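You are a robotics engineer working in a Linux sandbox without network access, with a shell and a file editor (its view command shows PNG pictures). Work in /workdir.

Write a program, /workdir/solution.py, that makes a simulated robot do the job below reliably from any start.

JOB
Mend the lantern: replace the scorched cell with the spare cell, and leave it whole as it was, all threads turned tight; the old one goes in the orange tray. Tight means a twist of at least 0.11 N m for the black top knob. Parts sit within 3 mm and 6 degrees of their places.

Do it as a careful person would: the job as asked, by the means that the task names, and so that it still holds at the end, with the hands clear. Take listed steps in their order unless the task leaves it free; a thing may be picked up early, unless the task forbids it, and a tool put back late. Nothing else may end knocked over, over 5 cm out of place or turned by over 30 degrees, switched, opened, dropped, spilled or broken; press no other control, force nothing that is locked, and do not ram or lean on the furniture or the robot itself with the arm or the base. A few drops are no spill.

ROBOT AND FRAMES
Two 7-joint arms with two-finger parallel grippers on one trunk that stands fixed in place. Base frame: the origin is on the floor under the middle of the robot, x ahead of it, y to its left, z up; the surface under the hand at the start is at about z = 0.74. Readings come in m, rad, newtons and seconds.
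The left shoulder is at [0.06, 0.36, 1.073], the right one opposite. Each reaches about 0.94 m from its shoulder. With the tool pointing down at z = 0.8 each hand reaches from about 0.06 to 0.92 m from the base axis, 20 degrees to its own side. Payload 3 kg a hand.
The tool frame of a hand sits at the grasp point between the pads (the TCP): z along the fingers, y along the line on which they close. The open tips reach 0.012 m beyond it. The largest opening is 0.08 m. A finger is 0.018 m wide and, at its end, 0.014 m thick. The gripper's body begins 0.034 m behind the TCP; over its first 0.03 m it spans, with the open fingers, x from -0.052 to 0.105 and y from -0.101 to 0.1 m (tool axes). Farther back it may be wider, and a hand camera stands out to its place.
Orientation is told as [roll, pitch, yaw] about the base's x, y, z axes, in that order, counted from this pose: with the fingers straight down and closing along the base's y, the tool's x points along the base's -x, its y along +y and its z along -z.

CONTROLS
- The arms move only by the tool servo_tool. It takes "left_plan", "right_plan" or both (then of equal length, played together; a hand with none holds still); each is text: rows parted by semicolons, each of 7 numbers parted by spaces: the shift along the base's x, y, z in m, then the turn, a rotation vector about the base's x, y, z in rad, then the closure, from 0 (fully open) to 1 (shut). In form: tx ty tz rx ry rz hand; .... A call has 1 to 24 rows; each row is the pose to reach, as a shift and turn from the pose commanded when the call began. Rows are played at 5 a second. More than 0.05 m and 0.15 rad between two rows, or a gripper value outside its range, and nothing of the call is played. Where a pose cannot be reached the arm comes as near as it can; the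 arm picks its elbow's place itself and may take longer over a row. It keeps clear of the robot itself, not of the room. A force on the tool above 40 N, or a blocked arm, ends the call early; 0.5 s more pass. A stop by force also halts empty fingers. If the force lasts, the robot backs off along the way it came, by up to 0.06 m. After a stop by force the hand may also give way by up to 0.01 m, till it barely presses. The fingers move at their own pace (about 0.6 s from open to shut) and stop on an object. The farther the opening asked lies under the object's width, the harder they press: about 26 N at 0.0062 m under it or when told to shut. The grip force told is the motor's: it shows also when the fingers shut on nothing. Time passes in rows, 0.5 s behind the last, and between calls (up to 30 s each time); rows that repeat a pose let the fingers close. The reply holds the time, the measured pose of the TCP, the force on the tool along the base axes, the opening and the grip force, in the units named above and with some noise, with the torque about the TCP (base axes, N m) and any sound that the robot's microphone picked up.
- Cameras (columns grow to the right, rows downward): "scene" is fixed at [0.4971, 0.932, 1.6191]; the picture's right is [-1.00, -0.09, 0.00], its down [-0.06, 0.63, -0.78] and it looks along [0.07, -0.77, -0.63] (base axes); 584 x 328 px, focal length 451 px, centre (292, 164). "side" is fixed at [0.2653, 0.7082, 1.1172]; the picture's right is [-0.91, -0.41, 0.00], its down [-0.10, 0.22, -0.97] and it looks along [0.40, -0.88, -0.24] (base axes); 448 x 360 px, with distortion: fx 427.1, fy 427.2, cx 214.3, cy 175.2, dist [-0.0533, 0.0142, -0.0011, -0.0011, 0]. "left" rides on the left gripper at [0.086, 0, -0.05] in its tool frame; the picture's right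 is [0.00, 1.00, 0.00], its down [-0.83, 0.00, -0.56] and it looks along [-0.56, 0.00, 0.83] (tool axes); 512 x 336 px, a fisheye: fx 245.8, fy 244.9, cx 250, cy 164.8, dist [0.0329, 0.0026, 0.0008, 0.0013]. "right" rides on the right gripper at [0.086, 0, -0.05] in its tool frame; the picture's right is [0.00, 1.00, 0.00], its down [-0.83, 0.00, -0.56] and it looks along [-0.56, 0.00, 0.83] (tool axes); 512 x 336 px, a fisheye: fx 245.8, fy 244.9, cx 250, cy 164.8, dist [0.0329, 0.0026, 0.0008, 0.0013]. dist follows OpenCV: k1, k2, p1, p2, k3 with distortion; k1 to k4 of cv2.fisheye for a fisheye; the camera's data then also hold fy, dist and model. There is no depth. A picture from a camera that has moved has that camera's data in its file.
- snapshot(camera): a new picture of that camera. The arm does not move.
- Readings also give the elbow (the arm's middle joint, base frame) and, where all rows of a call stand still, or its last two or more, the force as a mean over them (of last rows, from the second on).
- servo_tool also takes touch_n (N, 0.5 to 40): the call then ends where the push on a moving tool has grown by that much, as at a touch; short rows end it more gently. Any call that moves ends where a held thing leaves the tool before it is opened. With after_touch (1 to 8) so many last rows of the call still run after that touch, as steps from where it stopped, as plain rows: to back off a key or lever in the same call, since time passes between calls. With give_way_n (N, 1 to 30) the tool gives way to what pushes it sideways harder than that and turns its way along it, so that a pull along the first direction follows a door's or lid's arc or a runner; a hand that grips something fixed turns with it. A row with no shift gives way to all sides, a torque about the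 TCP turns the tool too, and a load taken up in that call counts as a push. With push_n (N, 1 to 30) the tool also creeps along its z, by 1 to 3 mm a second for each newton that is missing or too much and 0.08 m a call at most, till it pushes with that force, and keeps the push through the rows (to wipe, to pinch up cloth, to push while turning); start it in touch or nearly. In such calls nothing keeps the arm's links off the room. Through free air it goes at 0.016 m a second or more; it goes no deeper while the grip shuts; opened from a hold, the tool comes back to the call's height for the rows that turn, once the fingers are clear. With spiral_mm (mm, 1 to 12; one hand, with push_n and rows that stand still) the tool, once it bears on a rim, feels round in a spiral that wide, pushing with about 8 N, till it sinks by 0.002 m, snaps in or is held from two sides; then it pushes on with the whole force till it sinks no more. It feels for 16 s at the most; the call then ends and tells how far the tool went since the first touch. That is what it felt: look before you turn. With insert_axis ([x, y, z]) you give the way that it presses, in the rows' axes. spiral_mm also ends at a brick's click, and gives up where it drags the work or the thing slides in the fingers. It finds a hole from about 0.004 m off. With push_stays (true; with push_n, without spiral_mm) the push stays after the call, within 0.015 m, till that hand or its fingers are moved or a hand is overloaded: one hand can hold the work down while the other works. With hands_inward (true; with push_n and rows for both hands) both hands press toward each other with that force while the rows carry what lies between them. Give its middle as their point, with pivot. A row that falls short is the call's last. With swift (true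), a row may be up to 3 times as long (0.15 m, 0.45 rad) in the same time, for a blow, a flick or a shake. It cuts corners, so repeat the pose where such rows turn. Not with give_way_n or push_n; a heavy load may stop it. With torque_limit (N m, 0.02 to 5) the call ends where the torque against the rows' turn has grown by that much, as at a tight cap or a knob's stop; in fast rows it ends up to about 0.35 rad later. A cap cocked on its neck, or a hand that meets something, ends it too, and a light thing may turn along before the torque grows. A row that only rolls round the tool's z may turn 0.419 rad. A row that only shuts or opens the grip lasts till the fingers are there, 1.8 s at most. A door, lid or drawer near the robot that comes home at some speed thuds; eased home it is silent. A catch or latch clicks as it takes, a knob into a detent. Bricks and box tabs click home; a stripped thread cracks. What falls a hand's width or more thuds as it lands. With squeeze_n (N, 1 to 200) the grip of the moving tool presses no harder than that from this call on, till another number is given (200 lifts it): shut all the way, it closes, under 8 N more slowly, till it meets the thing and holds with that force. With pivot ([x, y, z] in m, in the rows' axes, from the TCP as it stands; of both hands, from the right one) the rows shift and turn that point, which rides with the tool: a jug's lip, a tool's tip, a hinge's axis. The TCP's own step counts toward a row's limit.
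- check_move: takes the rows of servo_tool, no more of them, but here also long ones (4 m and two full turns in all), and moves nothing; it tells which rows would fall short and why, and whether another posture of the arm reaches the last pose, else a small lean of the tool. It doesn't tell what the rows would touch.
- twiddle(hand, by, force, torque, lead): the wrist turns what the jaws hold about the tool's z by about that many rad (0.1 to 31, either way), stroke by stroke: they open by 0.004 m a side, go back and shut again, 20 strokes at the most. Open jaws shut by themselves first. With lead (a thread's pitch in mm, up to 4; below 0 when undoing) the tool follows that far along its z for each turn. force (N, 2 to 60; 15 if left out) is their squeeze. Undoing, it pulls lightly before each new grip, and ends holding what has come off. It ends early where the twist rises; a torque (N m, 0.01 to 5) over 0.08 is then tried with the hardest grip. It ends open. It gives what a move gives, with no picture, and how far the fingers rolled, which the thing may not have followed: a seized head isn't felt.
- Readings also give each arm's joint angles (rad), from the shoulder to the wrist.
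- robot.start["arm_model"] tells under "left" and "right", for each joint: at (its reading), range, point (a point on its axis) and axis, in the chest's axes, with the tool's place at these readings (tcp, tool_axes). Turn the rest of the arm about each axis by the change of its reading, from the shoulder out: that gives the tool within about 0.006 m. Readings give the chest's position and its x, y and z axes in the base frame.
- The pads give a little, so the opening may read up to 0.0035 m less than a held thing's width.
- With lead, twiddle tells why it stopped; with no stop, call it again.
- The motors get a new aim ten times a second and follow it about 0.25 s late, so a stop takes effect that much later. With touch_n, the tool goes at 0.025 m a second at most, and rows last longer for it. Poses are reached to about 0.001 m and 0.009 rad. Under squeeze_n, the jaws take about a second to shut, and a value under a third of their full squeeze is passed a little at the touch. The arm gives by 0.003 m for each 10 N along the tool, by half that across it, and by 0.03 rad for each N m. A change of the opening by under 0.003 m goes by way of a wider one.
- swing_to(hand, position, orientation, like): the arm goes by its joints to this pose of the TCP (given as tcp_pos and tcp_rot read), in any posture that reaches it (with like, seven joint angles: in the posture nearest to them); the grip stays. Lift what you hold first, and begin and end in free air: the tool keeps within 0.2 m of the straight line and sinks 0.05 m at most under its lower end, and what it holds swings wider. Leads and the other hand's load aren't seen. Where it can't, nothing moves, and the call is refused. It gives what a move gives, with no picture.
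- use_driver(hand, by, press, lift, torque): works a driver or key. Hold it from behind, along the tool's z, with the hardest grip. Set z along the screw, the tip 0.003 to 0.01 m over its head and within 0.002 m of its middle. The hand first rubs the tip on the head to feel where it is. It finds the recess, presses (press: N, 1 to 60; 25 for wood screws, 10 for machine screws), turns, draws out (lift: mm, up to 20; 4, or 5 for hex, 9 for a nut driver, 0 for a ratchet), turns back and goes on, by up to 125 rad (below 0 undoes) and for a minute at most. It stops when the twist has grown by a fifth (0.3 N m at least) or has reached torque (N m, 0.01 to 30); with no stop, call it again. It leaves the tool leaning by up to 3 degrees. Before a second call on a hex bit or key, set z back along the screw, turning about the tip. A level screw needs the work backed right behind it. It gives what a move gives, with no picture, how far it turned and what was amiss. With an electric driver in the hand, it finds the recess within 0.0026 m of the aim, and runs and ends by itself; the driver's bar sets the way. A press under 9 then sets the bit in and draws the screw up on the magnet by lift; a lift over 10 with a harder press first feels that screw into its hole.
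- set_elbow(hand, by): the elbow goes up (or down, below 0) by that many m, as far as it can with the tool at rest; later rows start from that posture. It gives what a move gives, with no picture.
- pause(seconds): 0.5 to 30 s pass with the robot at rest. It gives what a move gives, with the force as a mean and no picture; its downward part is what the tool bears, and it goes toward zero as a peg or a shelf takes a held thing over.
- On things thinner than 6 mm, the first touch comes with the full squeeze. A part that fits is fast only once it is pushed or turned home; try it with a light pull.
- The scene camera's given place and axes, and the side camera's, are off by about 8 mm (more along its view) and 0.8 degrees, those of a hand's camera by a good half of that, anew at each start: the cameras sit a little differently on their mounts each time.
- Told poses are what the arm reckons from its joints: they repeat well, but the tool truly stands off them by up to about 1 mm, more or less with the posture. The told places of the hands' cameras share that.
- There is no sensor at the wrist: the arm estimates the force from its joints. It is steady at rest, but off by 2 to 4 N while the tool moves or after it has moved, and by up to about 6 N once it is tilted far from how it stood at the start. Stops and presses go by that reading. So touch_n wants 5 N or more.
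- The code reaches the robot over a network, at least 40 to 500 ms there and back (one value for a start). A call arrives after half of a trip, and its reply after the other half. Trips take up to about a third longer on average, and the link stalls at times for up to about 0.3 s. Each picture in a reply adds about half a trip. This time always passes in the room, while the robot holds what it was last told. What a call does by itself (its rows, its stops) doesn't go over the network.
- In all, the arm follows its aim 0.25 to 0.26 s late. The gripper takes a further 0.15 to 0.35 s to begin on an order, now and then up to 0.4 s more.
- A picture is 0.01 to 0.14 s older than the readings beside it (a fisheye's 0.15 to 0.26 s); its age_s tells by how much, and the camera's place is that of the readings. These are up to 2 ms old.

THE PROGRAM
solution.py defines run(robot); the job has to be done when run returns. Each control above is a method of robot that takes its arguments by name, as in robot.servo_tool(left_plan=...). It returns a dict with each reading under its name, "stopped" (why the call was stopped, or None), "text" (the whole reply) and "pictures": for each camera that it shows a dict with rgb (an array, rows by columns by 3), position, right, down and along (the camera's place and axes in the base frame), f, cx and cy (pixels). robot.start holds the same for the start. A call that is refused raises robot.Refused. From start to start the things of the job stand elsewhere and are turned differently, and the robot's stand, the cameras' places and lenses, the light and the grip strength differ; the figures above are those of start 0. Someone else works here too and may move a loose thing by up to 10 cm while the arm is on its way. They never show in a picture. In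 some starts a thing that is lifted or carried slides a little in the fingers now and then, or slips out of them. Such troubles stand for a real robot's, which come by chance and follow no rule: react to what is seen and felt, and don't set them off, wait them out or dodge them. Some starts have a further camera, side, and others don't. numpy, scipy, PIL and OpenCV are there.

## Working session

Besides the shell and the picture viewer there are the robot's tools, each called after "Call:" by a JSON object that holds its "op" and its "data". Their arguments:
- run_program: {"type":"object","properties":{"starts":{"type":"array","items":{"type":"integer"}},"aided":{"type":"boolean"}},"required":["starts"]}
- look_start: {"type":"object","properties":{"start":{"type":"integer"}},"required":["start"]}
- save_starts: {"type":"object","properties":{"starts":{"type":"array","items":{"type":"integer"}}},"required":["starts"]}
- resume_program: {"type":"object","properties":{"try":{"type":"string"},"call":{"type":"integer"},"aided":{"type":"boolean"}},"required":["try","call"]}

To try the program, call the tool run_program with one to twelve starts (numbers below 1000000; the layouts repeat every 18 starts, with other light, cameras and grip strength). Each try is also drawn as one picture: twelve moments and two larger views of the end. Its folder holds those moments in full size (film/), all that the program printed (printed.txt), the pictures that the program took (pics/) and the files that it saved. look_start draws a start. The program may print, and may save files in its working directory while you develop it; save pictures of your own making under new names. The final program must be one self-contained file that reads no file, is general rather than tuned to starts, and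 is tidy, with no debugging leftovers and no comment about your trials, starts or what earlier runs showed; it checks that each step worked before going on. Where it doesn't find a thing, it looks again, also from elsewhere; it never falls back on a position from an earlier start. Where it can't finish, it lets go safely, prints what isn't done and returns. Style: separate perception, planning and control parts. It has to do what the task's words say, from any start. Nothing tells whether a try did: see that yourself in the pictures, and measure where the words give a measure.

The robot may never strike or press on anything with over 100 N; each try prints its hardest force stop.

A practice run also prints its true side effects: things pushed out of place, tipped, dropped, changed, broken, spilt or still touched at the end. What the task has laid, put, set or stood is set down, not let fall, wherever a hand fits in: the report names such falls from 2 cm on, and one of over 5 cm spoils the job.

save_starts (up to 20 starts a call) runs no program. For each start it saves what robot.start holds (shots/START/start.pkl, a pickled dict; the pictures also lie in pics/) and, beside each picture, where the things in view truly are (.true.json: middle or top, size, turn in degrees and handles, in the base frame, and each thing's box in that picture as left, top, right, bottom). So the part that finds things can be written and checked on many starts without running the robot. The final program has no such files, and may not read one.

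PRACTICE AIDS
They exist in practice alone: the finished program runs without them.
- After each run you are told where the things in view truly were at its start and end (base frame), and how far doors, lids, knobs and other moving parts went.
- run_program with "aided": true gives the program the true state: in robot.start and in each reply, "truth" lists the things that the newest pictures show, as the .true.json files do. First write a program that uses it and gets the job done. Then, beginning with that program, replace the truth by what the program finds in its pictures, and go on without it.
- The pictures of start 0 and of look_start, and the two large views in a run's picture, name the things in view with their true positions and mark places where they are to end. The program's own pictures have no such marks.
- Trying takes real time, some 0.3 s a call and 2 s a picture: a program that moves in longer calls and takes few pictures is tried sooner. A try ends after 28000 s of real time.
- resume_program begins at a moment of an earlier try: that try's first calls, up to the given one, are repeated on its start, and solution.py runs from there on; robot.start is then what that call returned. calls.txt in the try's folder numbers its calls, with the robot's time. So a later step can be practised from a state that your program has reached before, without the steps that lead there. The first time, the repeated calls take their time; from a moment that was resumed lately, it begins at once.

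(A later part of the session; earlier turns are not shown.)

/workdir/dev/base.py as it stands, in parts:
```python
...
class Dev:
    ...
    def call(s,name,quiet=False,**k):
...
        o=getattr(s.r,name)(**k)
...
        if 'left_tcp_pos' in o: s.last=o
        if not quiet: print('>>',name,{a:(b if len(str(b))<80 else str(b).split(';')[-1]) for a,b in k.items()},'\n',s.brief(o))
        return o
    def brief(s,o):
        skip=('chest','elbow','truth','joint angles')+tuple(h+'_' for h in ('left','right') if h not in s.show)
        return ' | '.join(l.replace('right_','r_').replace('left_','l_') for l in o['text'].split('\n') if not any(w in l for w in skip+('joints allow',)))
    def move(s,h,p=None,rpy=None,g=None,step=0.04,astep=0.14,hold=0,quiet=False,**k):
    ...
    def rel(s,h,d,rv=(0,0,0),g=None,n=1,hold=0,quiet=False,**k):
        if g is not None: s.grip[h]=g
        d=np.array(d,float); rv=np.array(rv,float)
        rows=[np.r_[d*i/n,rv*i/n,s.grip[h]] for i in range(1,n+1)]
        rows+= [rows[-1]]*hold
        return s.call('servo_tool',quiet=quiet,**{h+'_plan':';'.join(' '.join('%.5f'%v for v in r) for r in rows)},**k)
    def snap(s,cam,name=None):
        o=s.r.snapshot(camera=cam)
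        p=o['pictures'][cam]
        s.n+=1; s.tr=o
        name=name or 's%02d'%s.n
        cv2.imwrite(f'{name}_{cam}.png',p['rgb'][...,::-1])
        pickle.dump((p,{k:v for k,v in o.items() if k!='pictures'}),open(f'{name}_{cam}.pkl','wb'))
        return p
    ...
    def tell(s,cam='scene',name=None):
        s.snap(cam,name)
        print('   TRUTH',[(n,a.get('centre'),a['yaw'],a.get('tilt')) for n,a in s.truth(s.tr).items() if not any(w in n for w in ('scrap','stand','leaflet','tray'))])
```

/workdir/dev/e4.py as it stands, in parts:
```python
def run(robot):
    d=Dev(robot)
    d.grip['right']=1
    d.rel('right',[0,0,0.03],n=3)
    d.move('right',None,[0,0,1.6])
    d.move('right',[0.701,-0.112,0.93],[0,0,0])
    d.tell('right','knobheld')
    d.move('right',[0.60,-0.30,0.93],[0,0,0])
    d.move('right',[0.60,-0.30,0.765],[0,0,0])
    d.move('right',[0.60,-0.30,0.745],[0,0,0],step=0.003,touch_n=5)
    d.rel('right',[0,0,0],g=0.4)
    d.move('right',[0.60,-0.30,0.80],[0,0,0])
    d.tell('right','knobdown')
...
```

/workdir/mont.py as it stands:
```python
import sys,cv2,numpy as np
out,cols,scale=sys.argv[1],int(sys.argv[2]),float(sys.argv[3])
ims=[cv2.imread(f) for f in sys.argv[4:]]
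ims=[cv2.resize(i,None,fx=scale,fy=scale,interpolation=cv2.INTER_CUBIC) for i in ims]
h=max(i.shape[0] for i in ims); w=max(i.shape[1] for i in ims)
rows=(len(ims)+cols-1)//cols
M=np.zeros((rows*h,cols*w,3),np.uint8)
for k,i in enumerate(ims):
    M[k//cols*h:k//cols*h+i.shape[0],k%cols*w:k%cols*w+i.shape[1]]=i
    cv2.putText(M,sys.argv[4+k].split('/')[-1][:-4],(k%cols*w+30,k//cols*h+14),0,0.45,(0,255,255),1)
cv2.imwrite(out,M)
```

View /workdir/v/a.png

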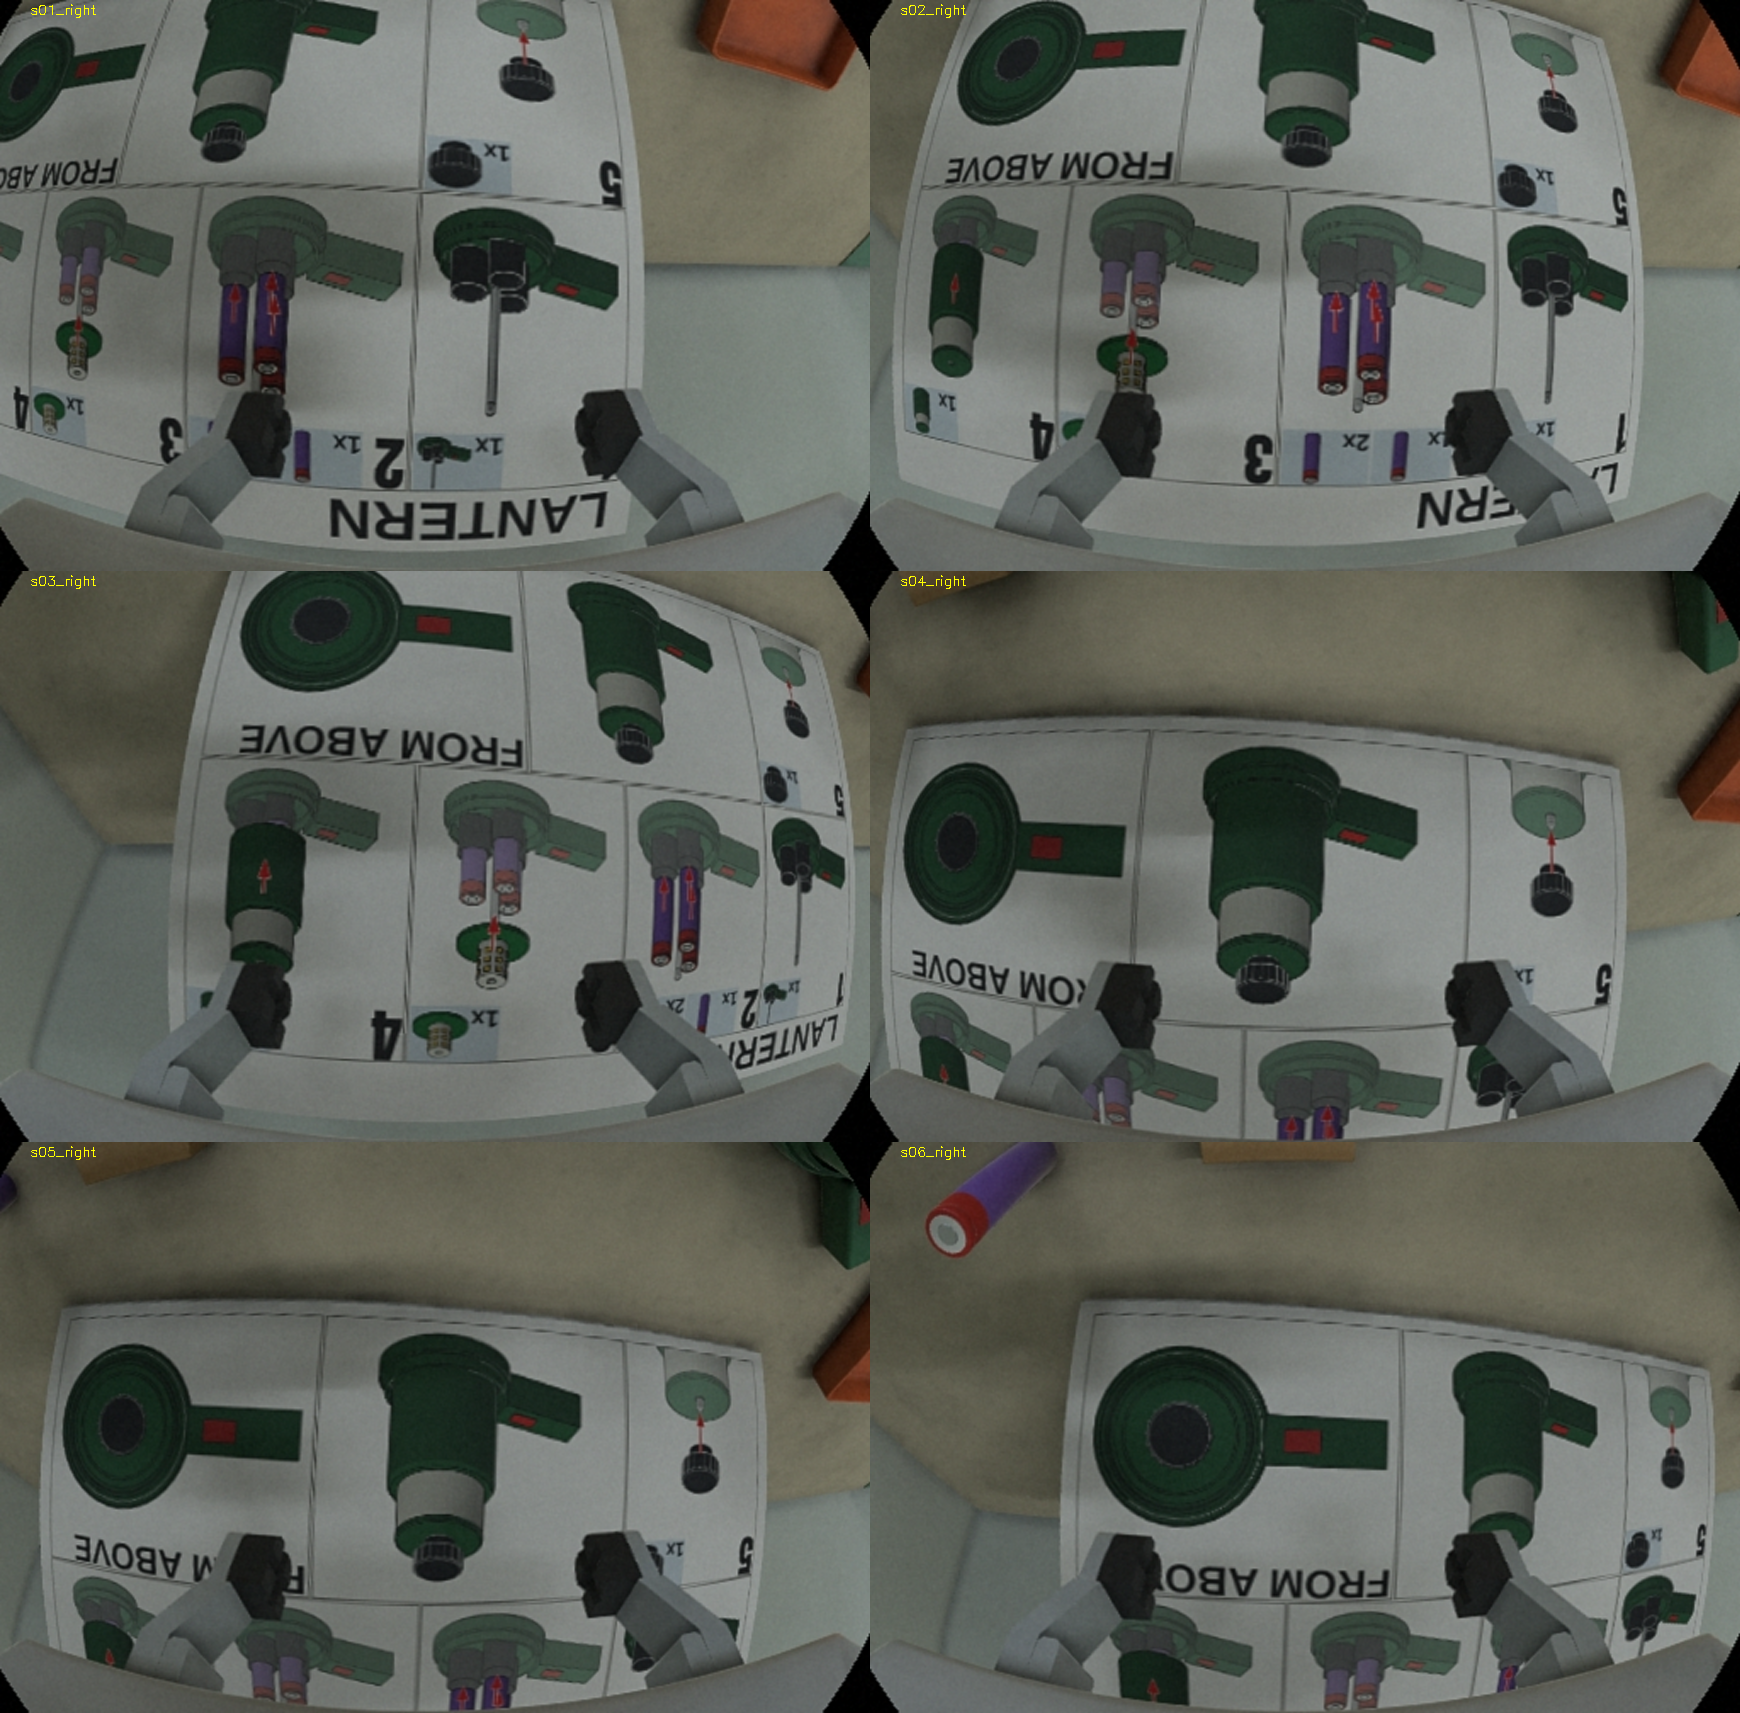

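```bash
cd /workdir; python3 - <<'E'
s=open('dev/base.py').read()
s=s.replace("        o=getattr(s.r,name)(**k)\n","        s.calls=getattr(s,'calls',0)+1\n        if s.calls>120: raise RuntimeError('too many calls')\n        o=getattr(s.r,name)(**k)\n        if 'out of reach' in o['text'] and name=='servo_tool': print(o['text']); raise RuntimeError('reach')\n")
s=s.replace("if not any(w in l for w in skip))","if not any(w in l for w in skip+('joints allow',)))")
open('dev/base.py','w').write(s)
s=open('dev/e4.py').read()
s=s.replace("[0,0,-1.6]","[0,0,1.6]")
open('dev/e4.py','w').write(s)
E
cat dev/base.py dev/e4.py > solution.py; rm v/a.png
```

```text
(no output)
```

Call:
{"op": "resume_program", "data": {"try": "004_start5", "call": 28, "aided": true}}

```text
start 5: the program ran to its end; ended at 264 s after 33 calls; force stops 0; side effects: none; picture: runs/006_start5/film.png
truly, at the start (base frame, m): green lantern foot middle [0.724, -0.094, 0.806], turned -141.0 degrees; spare cell middle [0.748, -0.474, 0.772], turned 117.0 degrees; lantern hood middle [0.704, -0.11, 0.809], turned -141.0 degrees; black top knob middle [0.704, -0.11, 0.874], turned -141.0 degrees; scrap top [0.83, 0.074, 0.744], turned -90.0 degrees; orange tray middle [0.83, 0.074, 0.754], turned -90.0 degrees; spare cell stand middle [0.73, -0.376, 0.752], turned -90.0 degrees; lantern leaflet middle [0.938, -0.276, 0.873], turned -95.0 degrees
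truly, at the end (base frame, m): green lantern foot middle [0.717, -0.092, 0.806], turned -128.0 degrees; purple cell middle [0.699, -0.129, 0.786], turned -128.0 degrees; purple cell middle [0.717, -0.106, 0.786], turned -128.0 degrees; spare cell middle [0.748, -0.474, 0.772], turned 117.0 degrees; white lamp deck middle [0.701, -0.112, 0.836], turned -128.0 degrees; lantern hood middle [0.578, -0.201, 0.795], turned -134.0 degrees; black top knob middle [0.6, -0.3, 0.75], turned 103.0 degrees; scorched cell middle [0.688, -0.101, 0.786], turned -128.0 degrees; scrap top [0.83, 0.074, 0.744], turned -90.0 degrees; orange tray middle [0.83, 0.074, 0.754], turned -90.0 degrees; lantern leaflet middle [0.938, -0.276, 0.873], turned -95.0 degrees; spare cell stand middle [0.73, -0.376, 0.752], turned -90.0 degrees
.002] | r_wrist_force: [1.6, 0.2, 0.0] | r_ft_torque: [-0.12, 0.11, 0.0] | r_width: 0.08 | r_finger_force: 0.0
   TRUTH [('green lantern foot', [0.717, -0.092, 0.806], -128.0, 0), ('purple cell', [0.699, -0.129, 0.786], -128.0, 0), ('spare cell', [0.748, -0.474, 0.772], 117.0, 0), ('white lamp deck', [0.701, -0.112, 0.836], -128.0, 0), ('lantern hood', [0.578, -0.201, 0.795], -134.0, 0), ('black top knob', [0.6, -0.3, 0.75], 103.0, 0), ('scorched cell', [0.688, -0.101, 0.786], -128.0, 0)]
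>> servo_tool {'right_plan': '0.01080 0.00120 0.03090 -0.00134 0.59700 0.00134 0.00000'} 
 t: 263.8 | r_tcp_pos: [0.701, -0.1112, 0.9301] | r_tcp_rot: [-0.002, 0.002, 0.007] | r_wrist_force: [2.3, 1.8, 1.3] | r_ft_torque: [-0.32, 0.27, -0.12] | r_width: 0.08 | r_finger_force: 0.1
{'green lantern foot': {'name': 'green lantern foot', 'centre': [0.717, -0.092, 0.806], 'size': [0.132, 0.08, 0.132], 'yaw': -128.0, 'tilt': 0, 'foot_top_z': [0.74, 0.871]}, 'purple cell': {'name': 'purple cell', 'centre': [0.699, -0.129, 0.786], 'size': [0.018, 0.018, 0.065], 'yaw': -128.0, 'tilt': 0, 'foot_top_z': [0.754, 0.819]}, 'spare cell': {'name': 'spare cell', 'centre': [0.748, -0.474, 0.772], 'size': [0.018, 0.018, 0.065], 'yaw': 117.0, 'tilt': 0, 'foot_top_z': [0.74, 0.805]}, 'white lamp deck': {'name': 'white lamp deck', 'centre': [0.701, -0.112, 0.836], 'size': [0.054, 0.051, 0.034], 'yaw': -128.0, 'tilt': 0, 'foot_top_z': [0.819, 0.853]}, 'lantern hood': {'name': 'lantern hood', 'centre': [0.578, -0.201, 0.795], 'size': [0.064, 0.064, 0.11], 'yaw': -134.0, 'tilt': 0, 'foot_top_z': [0.74, 0.85]}, 'black top knob': {'name': 'black top knob', 'centre': [0.6, -0.3, 0.75], 'size': [0.029, 0.029, 0.02], 'yaw': 103.0, 'tilt': 0, 'foot_top_z': [0.74, 0.76]}, 'scorched cell': {'name': 'scorched cell', 'centre': [0.688, -0.101, 0.786], 'size': [0.018, 0.018, 0.065], 'yaw': -128.0, 'tilt': 0, 'foot_top_z': [0.754, 0.819]}, 'scrap': {'name': 'scrap', 'top': [0.83, 0.074, 0.744], 'size': [0.124, 0.094], 'yaw': -90.0}, 'orange tray': {'name': 'orange tray', 'centre': [0.83, 0.074, 0.754], 'size': [0.13, 0.1, 0.028], 'yaw': -90.0, 'tilt': 0, 'foot_top_z': [0.74, 0.768]}, 'lantern leaflet': {'name': 'lantern leaflet', 'centre': [0.938, -0.276, 0.873], 'size': [0.42, 0.193, 0.265], 'yaw': -95.0, 'tilt':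 0, 'foot_top_z': [0.74, 1.005]}, 'spare cell stand': {'name': 'spare cell stand', 'centre': [0.73, -0.376, 0.752], 'size': [0.05, 0.05, 0.024], 'yaw': -90.0, 'tilt': 0, 'foot_top_z': [0.74, 0.764]}}
```

```bash
cd /workdir; R=$(ls -d runs/* | tail -1); echo $R; grep -v '^>>' $R/printed.txt | sed 's/| r_ft_torque[^|]*//; s/green lantern//' | head -c 9000 ; tail -1 $R/calls.txt; python3 mont.py v/a.png 3 1.0 $R/{knobheld,knobdown,hood,hood2,hood4,hood5,led,led2,led3}_right.png
```

```text
runs/006_start5
 t: 218.4 | r_tcp_pos: [0.7012, -0.1127, 0.9146] | r_tcp_rot: [0.028, 0.009, -3.126] | r_wrist_force: [0.9, -1.4, -0.8] | r_width: 0.0276 | r_finger_force: 27.5
 t: 221.5 | r_tcp_pos: [0.7015, -0.1121, 0.9141] | r_tcp_rot: [0.002, -0.002, 1.604] | r_wrist_force: [0.8, -1.3, 0.0] | r_width: 0.0276 | r_finger_force: 27.0
 t: 224.6 | r_tcp_pos: [0.7012, -0.1118, 0.9295] | r_tcp_rot: [-0.003, 0.003, 0.002] | r_wrist_force: [0.3, -0.6, -0.2] | r_width: 0.0276 | r_finger_force: 26.8
   TRUTH [(' foot', [0.717, -0.091, 0.806], -128.0, 0), ('spare cell', [0.748, -0.474, 0.772], 117.0, 0), ('lantern hood', [0.701, -0.111, 0.809], -134.0, 0), ('black top knob', [0.701, -0.111, 0.931], 103.0, 1)]
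 t: 226.7 | r_tcp_pos: [0.599, -0.3001, 0.931] | r_tcp_rot: [-0.002, -0.003, -0.003] | r_wrist_force: [0.2, 0.7, -1.5] | r_width: 0.0276 | r_finger_force: 27.4
 t: 228.4 | r_tcp_pos: [0.6007, -0.3003, 0.7647] | r_tcp_rot: [-0.002, -0.003, -0.003] | r_wrist_force: [2.1, -0.3, 1.3] | r_width: 0.0276 | r_finger_force: 27.0
 t: 230.3 | r_tcp_pos: [0.5993, -0.2999, 0.7524] | r_tcp_rot: [0.003, 0.002, -0.003] | r_wrist_force: [1.5, 0.0, 0.9] | r_width: 0.0276 | r_finger_force: 27.4 | stopped in row 6 (right hand): the force on the tool changed by as much as was asked; the commanded pose now lies on the row's line, as far along as the tool got
 t: 231.6 | r_tcp_pos: [0.6004, -0.3003, 0.7524] | r_tcp_rot: [0.003, 0.002, -0.005] | r_wrist_force: [1.8, 0.0, 0.7] | r_mean force: [1.64, 0.02, 0.72] | r_width: 0.0476 | r_finger_force: 0.0
 t: 232.7 | r_tcp_pos: [0.5994, -0.3001, 0.7994] | r_tcp_rot: [0.003, 0.002, 0.004] | r_wrist_force: [1.2, -1.1, -1.2] | r_width: 0.0476 | r_finger_force: 0.0
   TRUTH [(' foot', [0.717, -0.091, 0.806], -128.0, 0), ('spare cell', [0.748, -0.474, 0.772], 117.0, 0), ('lantern hood', [0.701, -0.111, 0.809], -134.0, 0), ('black top knob', [0.6, -0.3, 0.75], 103.0, 0)]
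 t: 234.5 | r_tcp_pos: [0.6198, -0.2995, 0.9306] | r_tcp_rot: [-0.005, 0.0, 0.005] | r_wrist_force: [-0.6, -1.8, -0.7] | r_width: 0.0798 | r_finger_force: 0.2
 t: 236.4 | r_tcp_pos: [0.7014, -0.1107, 0.9309] | r_tcp_rot: [0.002, 0.0, -0.002] | r_wrist_force: [0.6, -0.8, -0.3] | r_width: 0.0798 | r_finger_force: 0.1
   TRUTH [(' foot', [0.717, -0.091, 0.806], -128.0, 0), ('spare cell', [0.748, -0.474, 0.772], 117.0, 0), ('lantern hood', [0.701, -0.111, 0.809], -134.0, 0), ('black top knob', [0.6, -0.3, 0.75], 103.0, 0)]
 t: 238.4 | r_tcp_pos: [0.7018, -0.1113, 0.8491] | r_tcp_rot: [0.003, -0.002, 0.0] | r_wrist_force: [1.9, -0.8, 1.4] | r_width: 0.0798 | r_finger_force: 0.0
   TRUTH [(' foot', [0.717, -0.091, 0.806], -128.0, 0), ('spare cell', [0.748, -0.474, 0.772], 117.0, 0), ('lantern hood', [0.701, -0.111, 0.809], -134.0, 0), ('black top knob', [0.6, -0.3, 0.75], 103.0, 0)]
 t: 240.6 | r_tcp_pos: [0.7011, -0.1117, 0.8493] | r_tcp_rot: [0.003, -0.002, 0.0] | r_wrist_force: [2.0, -1.7, 1.2] | r_mean force: [1.97, -1.26, 1.11] | r_width: 0.0501 | r_finger_force: 27.9
   TRUTH [(' foot', [0.717, -0.092, 0.806], -128.0, 0), ('spare cell', [0.748, -0.474, 0.772], 117.0, 0), ('lantern hood', [0.7, -0.112, 0.809], -134.0, 0), ('black top knob', [0.6, -0.3, 0.75], 103.0, 0)]
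 t: 243.6 | r_tcp_pos: [0.701, -0.1119, 0.8689] | r_tcp_rot: [0.003, -0.002, 0.0] | r_wrist_force: [0.4, -0.6, -1.0] | r_width: 0.0501 | r_finger_force: 28.1
   TRUTH [(' foot', [0.717, -0.092, 0.806], -128.0, 0), ('spare cell', [0.748, -0.474, 0.772], 117.0, 0), ('lantern hood', [0.7, -0.112, 0.829], -134.0, 0), ('black top knob', [0.6, -0.3, 0.75], 103.0, 0)]
 t: 247.7 | r_tcp_pos: [0.7008, -0.1117, 0.9938] | r_tcp_rot: [0.003, -0.002, 0.0] | r_wrist_force: [0.6, -0.1, -0.4] | r_width: 0.0501 | r_finger_force: 28.0
   TRUTH [(' foot', [0.717, -0.092, 0.806], -128.0, 0), ('spare cell', [0.748, -0.474, 0.772], 117.0, 0), ('white lamp deck', [0.701, -0.112, 0.836], -128.0, 0), ('lantern hood', [0.7, -0.111, 0.954], -134.0, 0), ('black top knob', [0.6, -0.3, 0.75], 103.0, 0), ('scorched cell', [0.688, -0.101, 0.786], -128.0, 0)]
 t: 250.3 | r_tcp_pos: [0.5816, -0.199, 0.9908] | r_tcp_rot: [-0.002, 0.0, -0.002] | r_wrist_force: [-0.4, -0.2, -0.6] | r_width: 0.0501 | r_finger_force: 28.0
 t: 252.5 | r_tcp_pos: [0.579, -0.2006, 0.8444] | r_tcp_rot: [-0.002, 0.0, -0.002] | r_wrist_force: [-0.5, -0.2, 0.5] | r_width: 0.0501 | r_finger_force: 27.9
 t: 254.3 | r_tcp_pos: [0.5791, -0.2007, 0.8352] | r_tcp_rot: [-0.002, 0.0, -0.002] | r_wrist_force: [1.4, -1.2, 0.7] | r_width: 0.0501 | r_finger_force: 28.0 | stopped in row 5 (right hand): the force on the tool changed by as much as was asked; the commanded pose now lies on the row's line, as far along as the tool got
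 t: 255.6 | r_tcp_pos: [0.5791, -0.2007, 0.8352] | r_tcp_rot: [-0.002, 0.0, -0.002] | r_wrist_force: [1.3, -1.0, 1.1] | r_mean force: [1.3, -1.05, 1.14] | r_width: 0.08 | r_finger_force: 0.1
 t: 256.8 | r_tcp_pos: [0.58, -0.2006, 0.9301] | r_tcp_rot: [0.002, 0.004, 0.007] | r_wrist_force: [-0.1, -1.3, -0.1] | r_width: 0.08 | r_finger_force: 0.0
 t: 258.3 | r_tcp_pos: [0.7018, -0.1096, 0.9303] | r_tcp_rot: [0.0, 0.004, -0.004] | r_wrist_force: [-0.7, -0.8, 0.6] | r_width: 0.08 | r_finger_force: 0.0
   TRUTH [(' foot', [0.717, -0.092, 0.806], -128.0, 0), ('purple cell', [0.699, -0.129, 0.786], -128.0, 0), ('spare cell', [0.748, -0.474, 0.772], 117.0, 0), ('white lamp deck', [0.701, -0.112, 0.836], -128.0, 0), ('lantern hood', [0.578, -0.201, 0.795], -134.0, 0), ('black top knob', [0.6, -0.3, 0.75], 103.0, 0), ('scorched cell', [0.688, -0.101, 0.786], -128.0, 0)]
 t: 259.6 | r_tcp_pos: [0.6491, -0.111, 0.9001] | r_tcp_rot: [0.002, -0.01, -0.003] | r_wrist_force: [2.9, -0.3, 1.9] | r_width: 0.08 | r_finger_force: 0.0
   TRUTH [(' foot', [0.717, -0.092, 0.806], -128.0, 0), ('purple cell', [0.699, -0.129, 0.786], -128.0, 0), ('spare cell', [0.748, -0.474, 0.772], 117.0, 0), ('white lamp deck', [0.701, -0.112, 0.836], -128.0, 0), ('lantern hood', [0.578, -0.201, 0.795], -134.0, 0), ('black top knob', [0.6, -0.3, 0.75], 103.0, 0), ('scorched cell', [0.688, -0.101, 0.786], -128.0, 0)]
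 t: 261.9 | r_tcp_pos: [0.6902, -0.1122, 0.8991] | r_tcp_rot: [0.002, -0.597, -0.002] | r_wrist_force: [1.6, 0.2, 0.0] | r_width: 0.08 | r_finger_force: 0.0
   TRUTH [(' foot', [0.717, -0.092, 0.806], -128.0, 0), ('purple cell', [0.699, -0.129, 0.786], -128.0, 0), ('spare cell', [0.748, -0.474, 0.772], 117.0, 0), ('white lamp deck', [0.701, -0.112, 0.836], -128.0, 0), ('lantern hood', [0.578, -0.201, 0.795], -134.0, 0), ('black top knob', [0.6, -0.3, 0.75], 103.0, 0), ('scorched cell', [0.688, -0.101, 0.786], -128.0, 0)]
 t: 263.8 | r_tcp_pos: [0.701, -0.1112, 0.9301] | r_tcp_rot: [-0.002, 0.002, 0.007] | r_wrist_force: [2.3, 1.8, 1.3] | r_width: 0.08 | r_finger_force: 0.1
{' foot': {'name': 'green lantern foot', 'centre': [0.717, -0.092, 0.806], 'size': [0.132, 0.08, 0.132], 'yaw': -128.0, 'tilt': 0, 'foot_top_z': [0.74, 0.871]}, 'purple cell': {'name': 'purple cell', 'centre': [0.699, -0.129, 0.786], 'size': [0.018, 0.018, 0.065], 'yaw': -128.0, 'tilt': 0, 'foot_top_z': [0.754, 0.819]}, 'spare cell': {'name': 'spare cell', 'centre': [0.748, -0.474, 0.772], 'size': [0.018, 0.018, 0.065], 'yaw': 117.0, 'tilt': 0, 'foot_top_z': [0.74, 0.805]}, 'white lamp deck': {'name': 'white lamp deck', 'centre': [0.701, -0.112, 0.836], 'size': [0.054, 0.051, 0.034], 'yaw': -128.0, 'tilt': 0, 'foot_top_z': [0.819, 0.853]}, 'lantern hood': {'name': 'lantern hood', 'centre': [0.578, -0.201, 0.795], 'size': [0.064, 0.064, 0.11], 'yaw': -134.0, 'tilt': 0, 'foot_top_z': [0.74, 0.85]}, 'black top knob': {'name': 'black top knob', 'centre': [0.6, -0.3, 0.75], 'size': [0.029, 0.029, 0.02], 'yaw': 103.0, 'tilt': 0, 'foot_top_z': [0.74, 0.76]}, 'scorched cell': {'name': 'scorched cell', 'centre': [0.688, -0.101, 0.786], 'size': [0.018, 0.018, 0.065], 'yaw': -128.0, 'tilt': 0, 'foot_top_z': [0.754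, 0.819]}, 'scrap': {'name': 'scrap', 'top': [0.83, 0.074, 0.744], 'size': [0.124, 0.094], 'yaw': -90.0}, 'orange tray': {'name': 'orange tray', 'centre': [0.83, 0.074, 0.754], 'size': [0.13, 0.1, 0.028], 'yaw': -90.0, 'tilt': 0, 'foot_top_z': [0.74, 0.768]}, 'lantern leaflet': {'name': 'lantern leaflet', 'centre': [0.938, -0.276, 0.873], 'size': [0.42, 0.193, 0.265], 'yaw': -95.0, 'tilt': 0, 'foot_top_z': [0.74, 1.005]}, 'spare cell stand': {'name': 'spare cell stand', 'centre': [0.73, -0.376, 0.752], 'size': [0.05, 0.05, 0.024], 'yaw': -90.0, 'tilt': 0, 'foot_top_z': [0.74, 0.764]}}
61 263.8 s servo_tool
```

View /workdir/v/a.png

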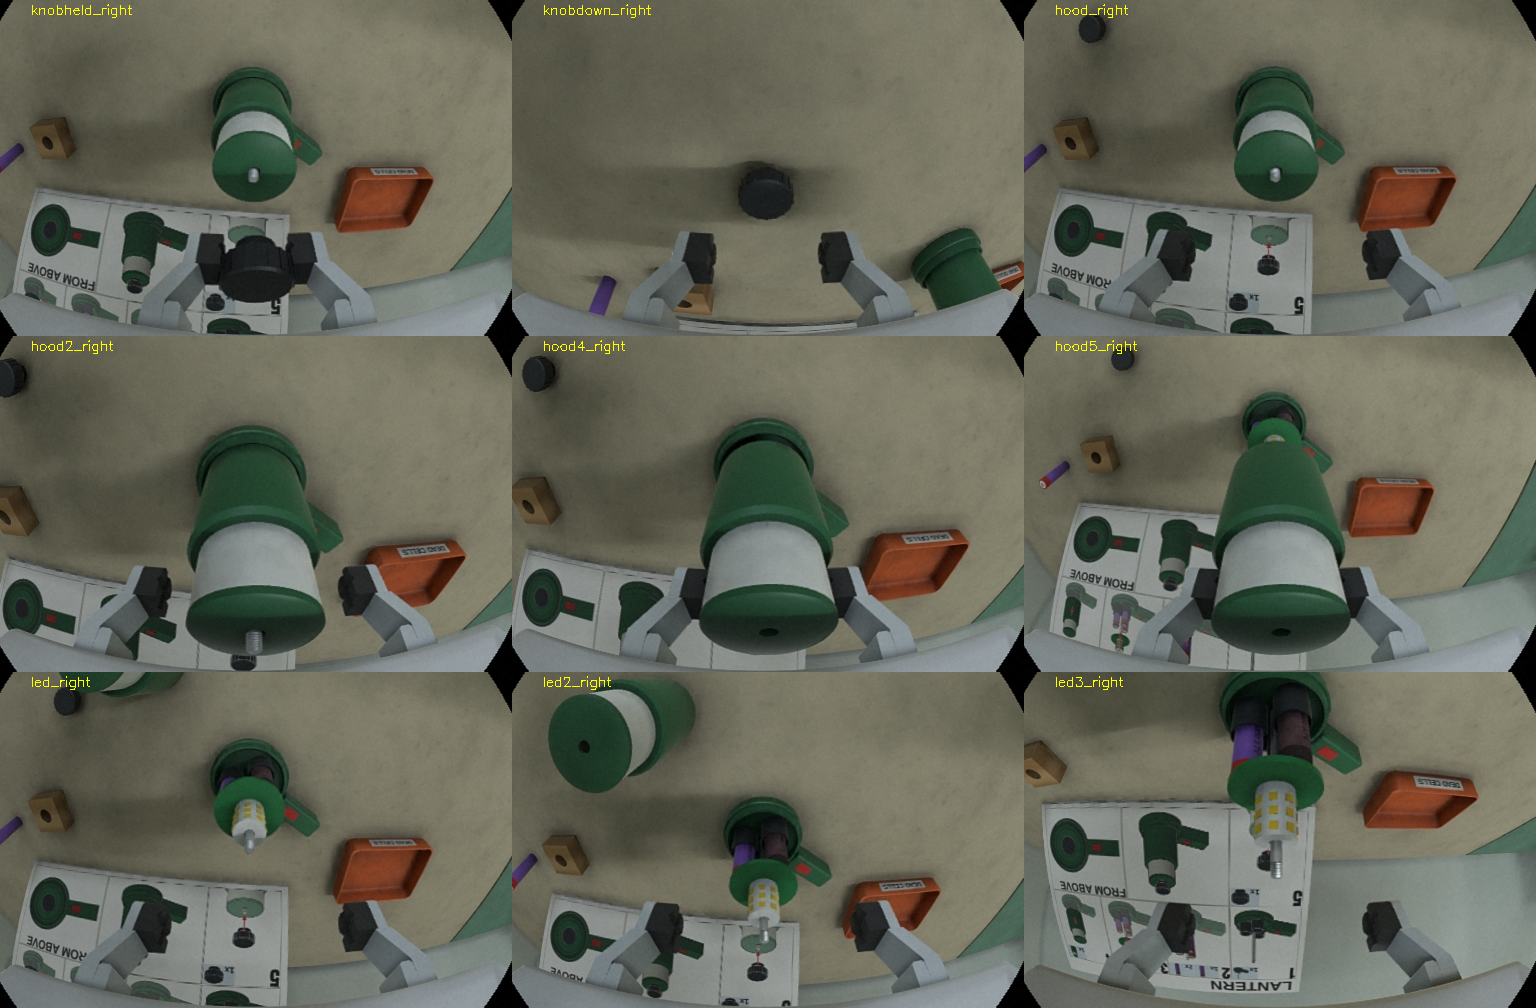

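```bash
cd /workdir; cat > dev/e5.py <<'E'
def lean(az,th):
    # hand leans towards azimuth az, camera on the upper side
    return Rot.from_euler('z',az-np.pi)*Rot.from_euler('y',0)*Rot.from_euler('y',-th)
def run(robot):
    d=Dev(robot)
    a=np.array([0.701,-0.112,0])
    d.move('right',a+[0,0,0.89],[0,0,0],g=0.5)
    d.move('right',a+[0,0,0.843],[0,0,0],step=0.01)
    d.tell('right','deck0')
    d.rel('right',[0,0,0],g=1)
    d.rel('right',[0,0,0.065],n=10)
    d.tell('right','deck1')
    d.move('right',[0.60,-0.05,0.91],[0,0,0])
    d.move('right',[0.60,-0.05,0.775],[0,0,0])
    d.move('right',[0.60,-0.05,0.755],[0,0,0],step=0.003,touch_n=5)
    d.rel('right',[0,0,0],g=0.4)
    d.move('right',[0.60,-0.05,0.81],[0,0,0],g=0)
    d.tell('right','deck2')
    d.move('right',[0.63,-0.05,0.83],[0,0.5,0],g=0)
    d.tell('right','deck3')
    d.move('right',[0.63,-0.05,0.93],[0,0,0],g=0)
    d.move('right',a+[0.06,0,0.90],[0,0,0],g=0)
    d.tell('right','cells0')
    d.move('right',a+[0.0,0,0.90],[0,0,0],g=0)
    d.tell('right','cells1')
    c=np.array([0.688,-0.101,0.819]); az=np.radians(142); u=np.array([np.cos(az),np.sin(az),0])
    Rl=lean(az,0.7)
    d.move('right',c+u*0.05+[0,0,0.09],Rl,g=0.6)
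    d.move('right',c+u*0.04+[0,0,0.03],Rl)
    d.tell('right','cells2')
    d.move('right',c+u*0.004+[0,0,-0.008],Rl,step=0.005,touch_n=6)
    d.tell('right','cells3'); d.snap('side','cells3'); d.snap('scene','cells3')
    d.rel('right',[0,0,0],g=1)
    d.tell('right','cells4')
    d.rel('right',[0,0,0.01],n=5)
    d.tell('right','cells5')
    d.rel('right',[0,0,0.03],n=8)
    d.tell('right','cells6')
    d.rel('right',u*0.04+[0,0,0.03],n=4)
    d.tell('right','cells7')
E
cat dev/base.py dev/e5.py > solution.py; rm v/a.png
```

```text
(no output)
```

Call:
{"op": "resume_program", "data": {"try": "006_start5", "call": 61, "aided": true}}

```text
start 5: the program ran to its end; ended at 300 s after 34 calls; force stops 0; side effects: ln dead is still touched; picture: runs/007_start5/film.png
truly, at the start (base frame, m): green lantern foot middle [0.724, -0.094, 0.806], turned -141.0 degrees; spare cell middle [0.748, -0.474, 0.772], turned 117.0 degrees; lantern hood middle [0.704, -0.11, 0.809], turned -141.0 degrees; black top knob middle [0.704, -0.11, 0.874], turned -141.0 degrees; scrap top [0.83, 0.074, 0.744], turned -90.0 degrees; orange tray middle [0.83, 0.074, 0.754], turned -90.0 degrees; spare cell stand middle [0.73, -0.376, 0.752], turned -90.0 degrees; lantern leaflet middle [0.938, -0.276, 0.873], turned -95.0 degrees
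truly, at the end (base frame, m): green lantern foot middle [0.717, -0.092, 0.806], turned -128.0 degrees; purple cell middle [0.699, -0.129, 0.786], turned -128.0 degrees; purple cell middle [0.717, -0.106, 0.786], turned -128.0 degrees; spare cell middle [0.748, -0.474, 0.772], turned 117.0 degrees; white lamp deck middle [0.6, -0.049, 0.757], turned -128.0 degrees; lantern hood middle [0.577, -0.201, 0.795], turned -135.0 degrees; black top knob middle [0.6, -0.3, 0.75], turned 103.0 degrees; scorched cell middle [0.657, -0.077, 0.857], turned -128.0 degrees; scrap top [0.83, 0.074, 0.744], turned -90.0 degrees; orange tray middle [0.83, 0.074, 0.754], turned -90.0 degrees; spare cell stand middle [0.73, -0.376, 0.752], turned -90.0 degrees; lantern leaflet middle [0.938, -0.276, 0.873], turned -95.0 degrees
 0.5] | r_mean force: [0.76, -1.37, 0.4] | r_ft_torque: [-0.04, -0.04, 0.27] | r_width: 0.0175 | r_finger_force: 28.1
   TRUTH [('green lantern foot', [0.717, -0.092, 0.806], -128.0, 0), ('purple cell', [0.717, -0.106, 0.786], -128.0, 0), ('spare cell', [0.748, -0.474, 0.772], 117.0, 0), ('white lamp deck', [0.6, -0.049, 0.757], -128.0, 0), ('lantern hood', [0.577, -0.201, 0.795], -135.0, 0), ('black top knob', [0.6, -0.3, 0.75], 103.0, 0), ('scorched cell', [0.688, -0.101, 0.787], -128.0, 1)]
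>> servo_tool {'right_plan': '0.00000 0.00000 0.01000 0.00000 0.00000 0.00000 1.00000'} 
 t: 295.8 | r_tcp_pos: [0.6843, -0.0983, 0.8202] | r_tcp_rot: [0.0, -0.698, -0.669] | r_wrist_force: [0.2, -1.4, -0.6] | r_ft_torque: [-0.06, -0.09, -0.01] | r_width: 0.0175 | r_finger_force: 28.5
   TRUTH [('green lantern foot', [0.717, -0.092, 0.806], -128.0, 0), ('purple cell', [0.717, -0.106, 0.786], -128.0, 0), ('spare cell', [0.748, -0.474, 0.772], 117.0, 0), ('white lamp deck', [0.6, -0.049, 0.757], -128.0, 0), ('lantern hood', [0.577, -0.201, 0.795], -135.0, 0), ('black top knob', [0.6, -0.3, 0.75], 103.0, 0), ('scorched cell', [0.688, -0.101, 0.796], -128.0, 1)]
>> servo_tool {'right_plan': '0.00000 0.00000 0.03000 0.00000 0.00000 0.00000 1.00000'} 
 t: 298.3 | r_tcp_pos: [0.6844, -0.0985, 0.851] | r_tcp_rot: [0.0, -0.698, -0.67] | r_wrist_force: [0.3, -1.8, -0.8] | r_ft_torque: [0.15, -0.12, -0.01] | r_width: 0.0175 | r_finger_force: 28.2
   TRUTH [('green lantern foot', [0.717, -0.092, 0.806], -128.0, 0), ('purple cell', [0.717, -0.106, 0.786], -128.0, 0), ('spare cell', [0.748, -0.474, 0.772], 117.0, 0), ('white lamp deck', [0.6, -0.049, 0.757], -128.0, 0), ('lantern hood', [0.577, -0.201, 0.795], -135.0, 0), ('black top knob', [0.6, -0.3, 0.75], 103.0, 0), ('scorched cell', [0.688, -0.102, 0.827], -128.0, 1)]
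>> servo_tool {'right_plan': '-0.03152 0.02463 0.03000 0.00000 0.00000 0.00000 1.00000'} 
 t: 300.1 | r_tcp_pos: [0.6532, -0.0742, 0.8805] | r_tcp_rot: [-0.001, -0.698, -0.668] | r_wrist_force: [1.5, -1.6, -1.9] | r_ft_torque: [0.07, -0.12, -0.13] | r_width: 0.0175 | r_finger_force: 27.7
   TRUTH [('green lantern foot', [0.717, -0.092, 0.806], -128.0, 0), ('purple cell', [0.717, -0.106, 0.786], -128.0, 0), ('spare cell', [0.748, -0.474, 0.772], 117.0, 0), ('white lamp deck', [0.6, -0.049, 0.757], -128.0, 0), ('lantern hood', [0.577, -0.201, 0.795], -135.0, 0), ('black top knob', [0.6, -0.3, 0.75], 103.0, 0), ('scorched cell', [0.657, -0.077, 0.857], -128.0, 1)]
```

```bash
cd /workdir; R=$(ls -d runs/* | tail -1); echo $R; grep -v '^>>' $R/printed.txt | sed "s/| r_ft_torque[^|]*//; s/green lantern//; s/('\(spare\|lantern\|black\|purple\)[^)]*),*//g" | head -c 9000 ; tail -1 $R/calls.txt; python3 mont.py v/a.png 3 1.0 $R/{deck0,deck1,deck2,deck3,cells0,cells1,cells2,cells3,cells6,cells7}_right.png $R/cells3_side.png
```

```text
runs/007_start5
 t: 264.9 | r_tcp_pos: [0.7008, -0.1124, 0.8897] | r_tcp_rot: [-0.002, 0.0, 0.005] | r_wrist_force: [1.1, 0.6, 0.6] | r_width: 0.04 | r_finger_force: 0.1
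 t: 266.6 | r_tcp_pos: [0.7008, -0.1115, 0.8428] | r_tcp_rot: [-0.002, 0.0, -0.003] | r_wrist_force: [1.2, 0.9, 0.0] | r_width: 0.04 | r_finger_force: 0.0
   TRUTH [(' foot', [0.717, -0.092, 0.806], -128.0, 0),   ('white lamp deck', [0.701, -0.112, 0.836], -128.0, 0),   ('scorched cell', [0.688, -0.101, 0.786], -128.0, 0)]
 t: 268.1 | r_tcp_pos: [0.7009, -0.1116, 0.843] | r_tcp_rot: [-0.002, -0.002, -0.003] | r_wrist_force: [1.2, 0.6, 0.3] | r_mean force: [1.15, 0.79, 0.19] | r_width: 0.0214 | r_finger_force: 27.8
 t: 270.8 | r_tcp_pos: [0.7014, -0.1122, 0.9083] | r_tcp_rot: [-0.002, -0.002, -0.003] | r_wrist_force: [1.1, -1.9, -1.1] | r_width: 0.0214 | r_finger_force: 28.3
   TRUTH [(' foot', [0.717, -0.092, 0.806], -128.0, 0),   ('white lamp deck', [0.702, -0.112, 0.901], -128.0, 0),   ('scorched cell', [0.688, -0.101, 0.786], -128.0, 0)]
 t: 272.5 | r_tcp_pos: [0.6, -0.0496, 0.9097] | r_tcp_rot: [0.003, 0.004, -0.005] | r_wrist_force: [0.1, -0.1, -0.1] | r_width: 0.0214 | r_finger_force: 27.7
 t: 274.0 | r_tcp_pos: [0.5995, -0.0501, 0.7757] | r_tcp_rot: [-0.002, -0.002, 0.005] | r_wrist_force: [0.9, 0.7, -0.5] | r_width: 0.0214 | r_finger_force: 27.5
 t: 276.0 | r_tcp_pos: [0.5999, -0.0497, 0.764] | r_tcp_rot: [0.0, -0.003, 0.002] | r_wrist_force: [0.2, 0.1, -0.2] | r_width: 0.0214 | r_finger_force: 27.9 | stopped in row 6 (right hand): the force on the tool changed by as much as was asked; the commanded pose now lies on the row's line, as far along as the tool got
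 t: 277.3 | r_tcp_pos: [0.6, -0.0498, 0.764] | r_tcp_rot: [0.0, -0.002, 0.002] | r_wrist_force: [0.1, 0.2, 0.3] | r_mean force: [0.1, 0.22, 0.2] | r_width: 0.0483 | r_finger_force: 0.0
 t: 278.4 | r_tcp_pos: [0.6002, -0.0497, 0.8099] | r_tcp_rot: [0.003, 0.003, -0.007] | r_wrist_force: [-1.5, -0.5, 0.2] | r_width: 0.08 | r_finger_force: 0.1
   TRUTH [(' foot', [0.717, -0.092, 0.806], -128.0, 0),   ('white lamp deck', [0.6, -0.049, 0.757], -128.0, 0),   ('scorched cell', [0.688, -0.101, 0.786], -128.0, 0)]
 t: 280.3 | r_tcp_pos: [0.6301, -0.0507, 0.8294] | r_tcp_rot: [0.0, 0.501, 0.005] | r_wrist_force: [-0.2, -1.3, 0.3] | r_width: 0.08 | r_finger_force: 0.1
   TRUTH [(' foot', [0.717, -0.092, 0.806], -128.0, 0),   ('white lamp deck', [0.6, -0.049, 0.757], -128.0, 0),   ('scorched cell', [0.688, -0.101, 0.786], -128.0, 0)]
 t: 282.2 | r_tcp_pos: [0.6299, -0.0499, 0.9304] | r_tcp_rot: [0.002, 0.002, 0.002] | r_wrist_force: [1.0, -0.8, -1.1] | r_width: 0.08 | r_finger_force: 0.0
 t: 283.6 | r_tcp_pos: [0.7607, -0.1113, 0.9001] | r_tcp_rot: [0.0, 0.0, -0.005] | r_wrist_force: [-0.8, -1.4, 0.1] | r_width: 0.08 | r_finger_force: 0.2
   TRUTH [(' foot', [0.717, -0.092, 0.806], -128.0, 0),   ('white lamp deck', [0.6, -0.049, 0.757], -128.0, 0),   ('scorched cell', [0.688, -0.101, 0.786], -128.0, 0)]
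 t: 285.0 | r_tcp_pos: [0.7007, -0.1125, 0.9001] | r_tcp_rot: [-0.002, -0.005, 0.003] | r_wrist_force: [0.9, -0.4, 0.0] | r_width: 0.08 | r_finger_force: 0.0
   TRUTH [(' foot', [0.717, -0.092, 0.806], -128.0, 0),   ('white lamp deck', [0.6, -0.049, 0.757], -128.0, 0),   ('scorched cell', [0.688, -0.101, 0.786], -128.0, 0)]
 t: 287.5 | r_tcp_pos: [0.6491, -0.0701, 0.9091] | r_tcp_rot: [0.002, -0.7, -0.662] | r_wrist_force: [0.3, -1.3, 2.1] | r_width: 0.0315 | r_finger_force: 0.0
 t: 288.5 | r_tcp_pos: [0.657, -0.0763, 0.8491] | r_tcp_rot: [0.002, -0.702, -0.661] | r_wrist_force: [0.1, -2.3, 1.1] | r_width: 0.0315 | r_finger_force: 0.0
   TRUTH [(' foot', [0.717, -0.092, 0.806], -128.0, 0),   ('white lamp deck', [0.6, -0.049, 0.757], -128.0, 0),   ('scorched cell', [0.688, -0.101, 0.786], -128.0, 0)]
 t: 291.7 | r_tcp_pos: [0.6844, -0.0983, 0.8107] | r_tcp_rot: [0.0, -0.698, -0.669] | r_wrist_force: [0.5, -1.4, 0.4] | r_width: 0.0315 | r_finger_force: 0.0
   TRUTH [(' foot', [0.717, -0.092, 0.806], -128.0, 0),   ('white lamp deck', [0.6, -0.049, 0.757], -128.0, 0),   ('scorched cell', [0.688, -0.101, 0.786], -128.0, 0)]
 t: 293.8 | r_tcp_pos: [0.6844, -0.0982, 0.8109] | r_tcp_rot: [0.0, -0.698, -0.669] | r_wrist_force: [0.8, -1.2, 0.5] | r_mean force: [0.76, -1.37, 0.4] | r_width: 0.0175 | r_finger_force: 28.1
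   TRUTH [(' foot', [0.717, -0.092, 0.806], -128.0, 0),   ('white lamp deck', [0.6, -0.049, 0.757], -128.0, 0),   ('scorched cell', [0.688, -0.101, 0.787], -128.0, 1)]
 t: 295.8 | r_tcp_pos: [0.6843, -0.0983, 0.8202] | r_tcp_rot: [0.0, -0.698, -0.669] | r_wrist_force: [0.2, -1.4, -0.6] | r_width: 0.0175 | r_finger_force: 28.5
   TRUTH [(' foot', [0.717, -0.092, 0.806], -128.0, 0),   ('white lamp deck', [0.6, -0.049, 0.757], -128.0, 0),   ('scorched cell', [0.688, -0.101, 0.796], -128.0, 1)]
 t: 298.3 | r_tcp_pos: [0.6844, -0.0985, 0.851] | r_tcp_rot: [0.0, -0.698, -0.67] | r_wrist_force: [0.3, -1.8, -0.8] | r_width: 0.0175 | r_finger_force: 28.2
   TRUTH [(' foot', [0.717, -0.092, 0.806], -128.0, 0),   ('white lamp deck', [0.6, -0.049, 0.757], -128.0, 0),   ('scorched cell', [0.688, -0.102, 0.827], -128.0, 1)]
 t: 300.1 | r_tcp_pos: [0.6532, -0.0742, 0.8805] | r_tcp_rot: [-0.001, -0.698, -0.668] | r_wrist_force: [1.5, -1.6, -1.9] | r_width: 0.0175 | r_finger_force: 27.7
   TRUTH [(' foot', [0.717, -0.092, 0.806], -128.0, 0),   ('white lamp deck', [0.6, -0.049, 0.757], -128.0, 0),   ('scorched cell', [0.657, -0.077, 0.857], -128.0, 1)]
95 300.3 s snapshot
```

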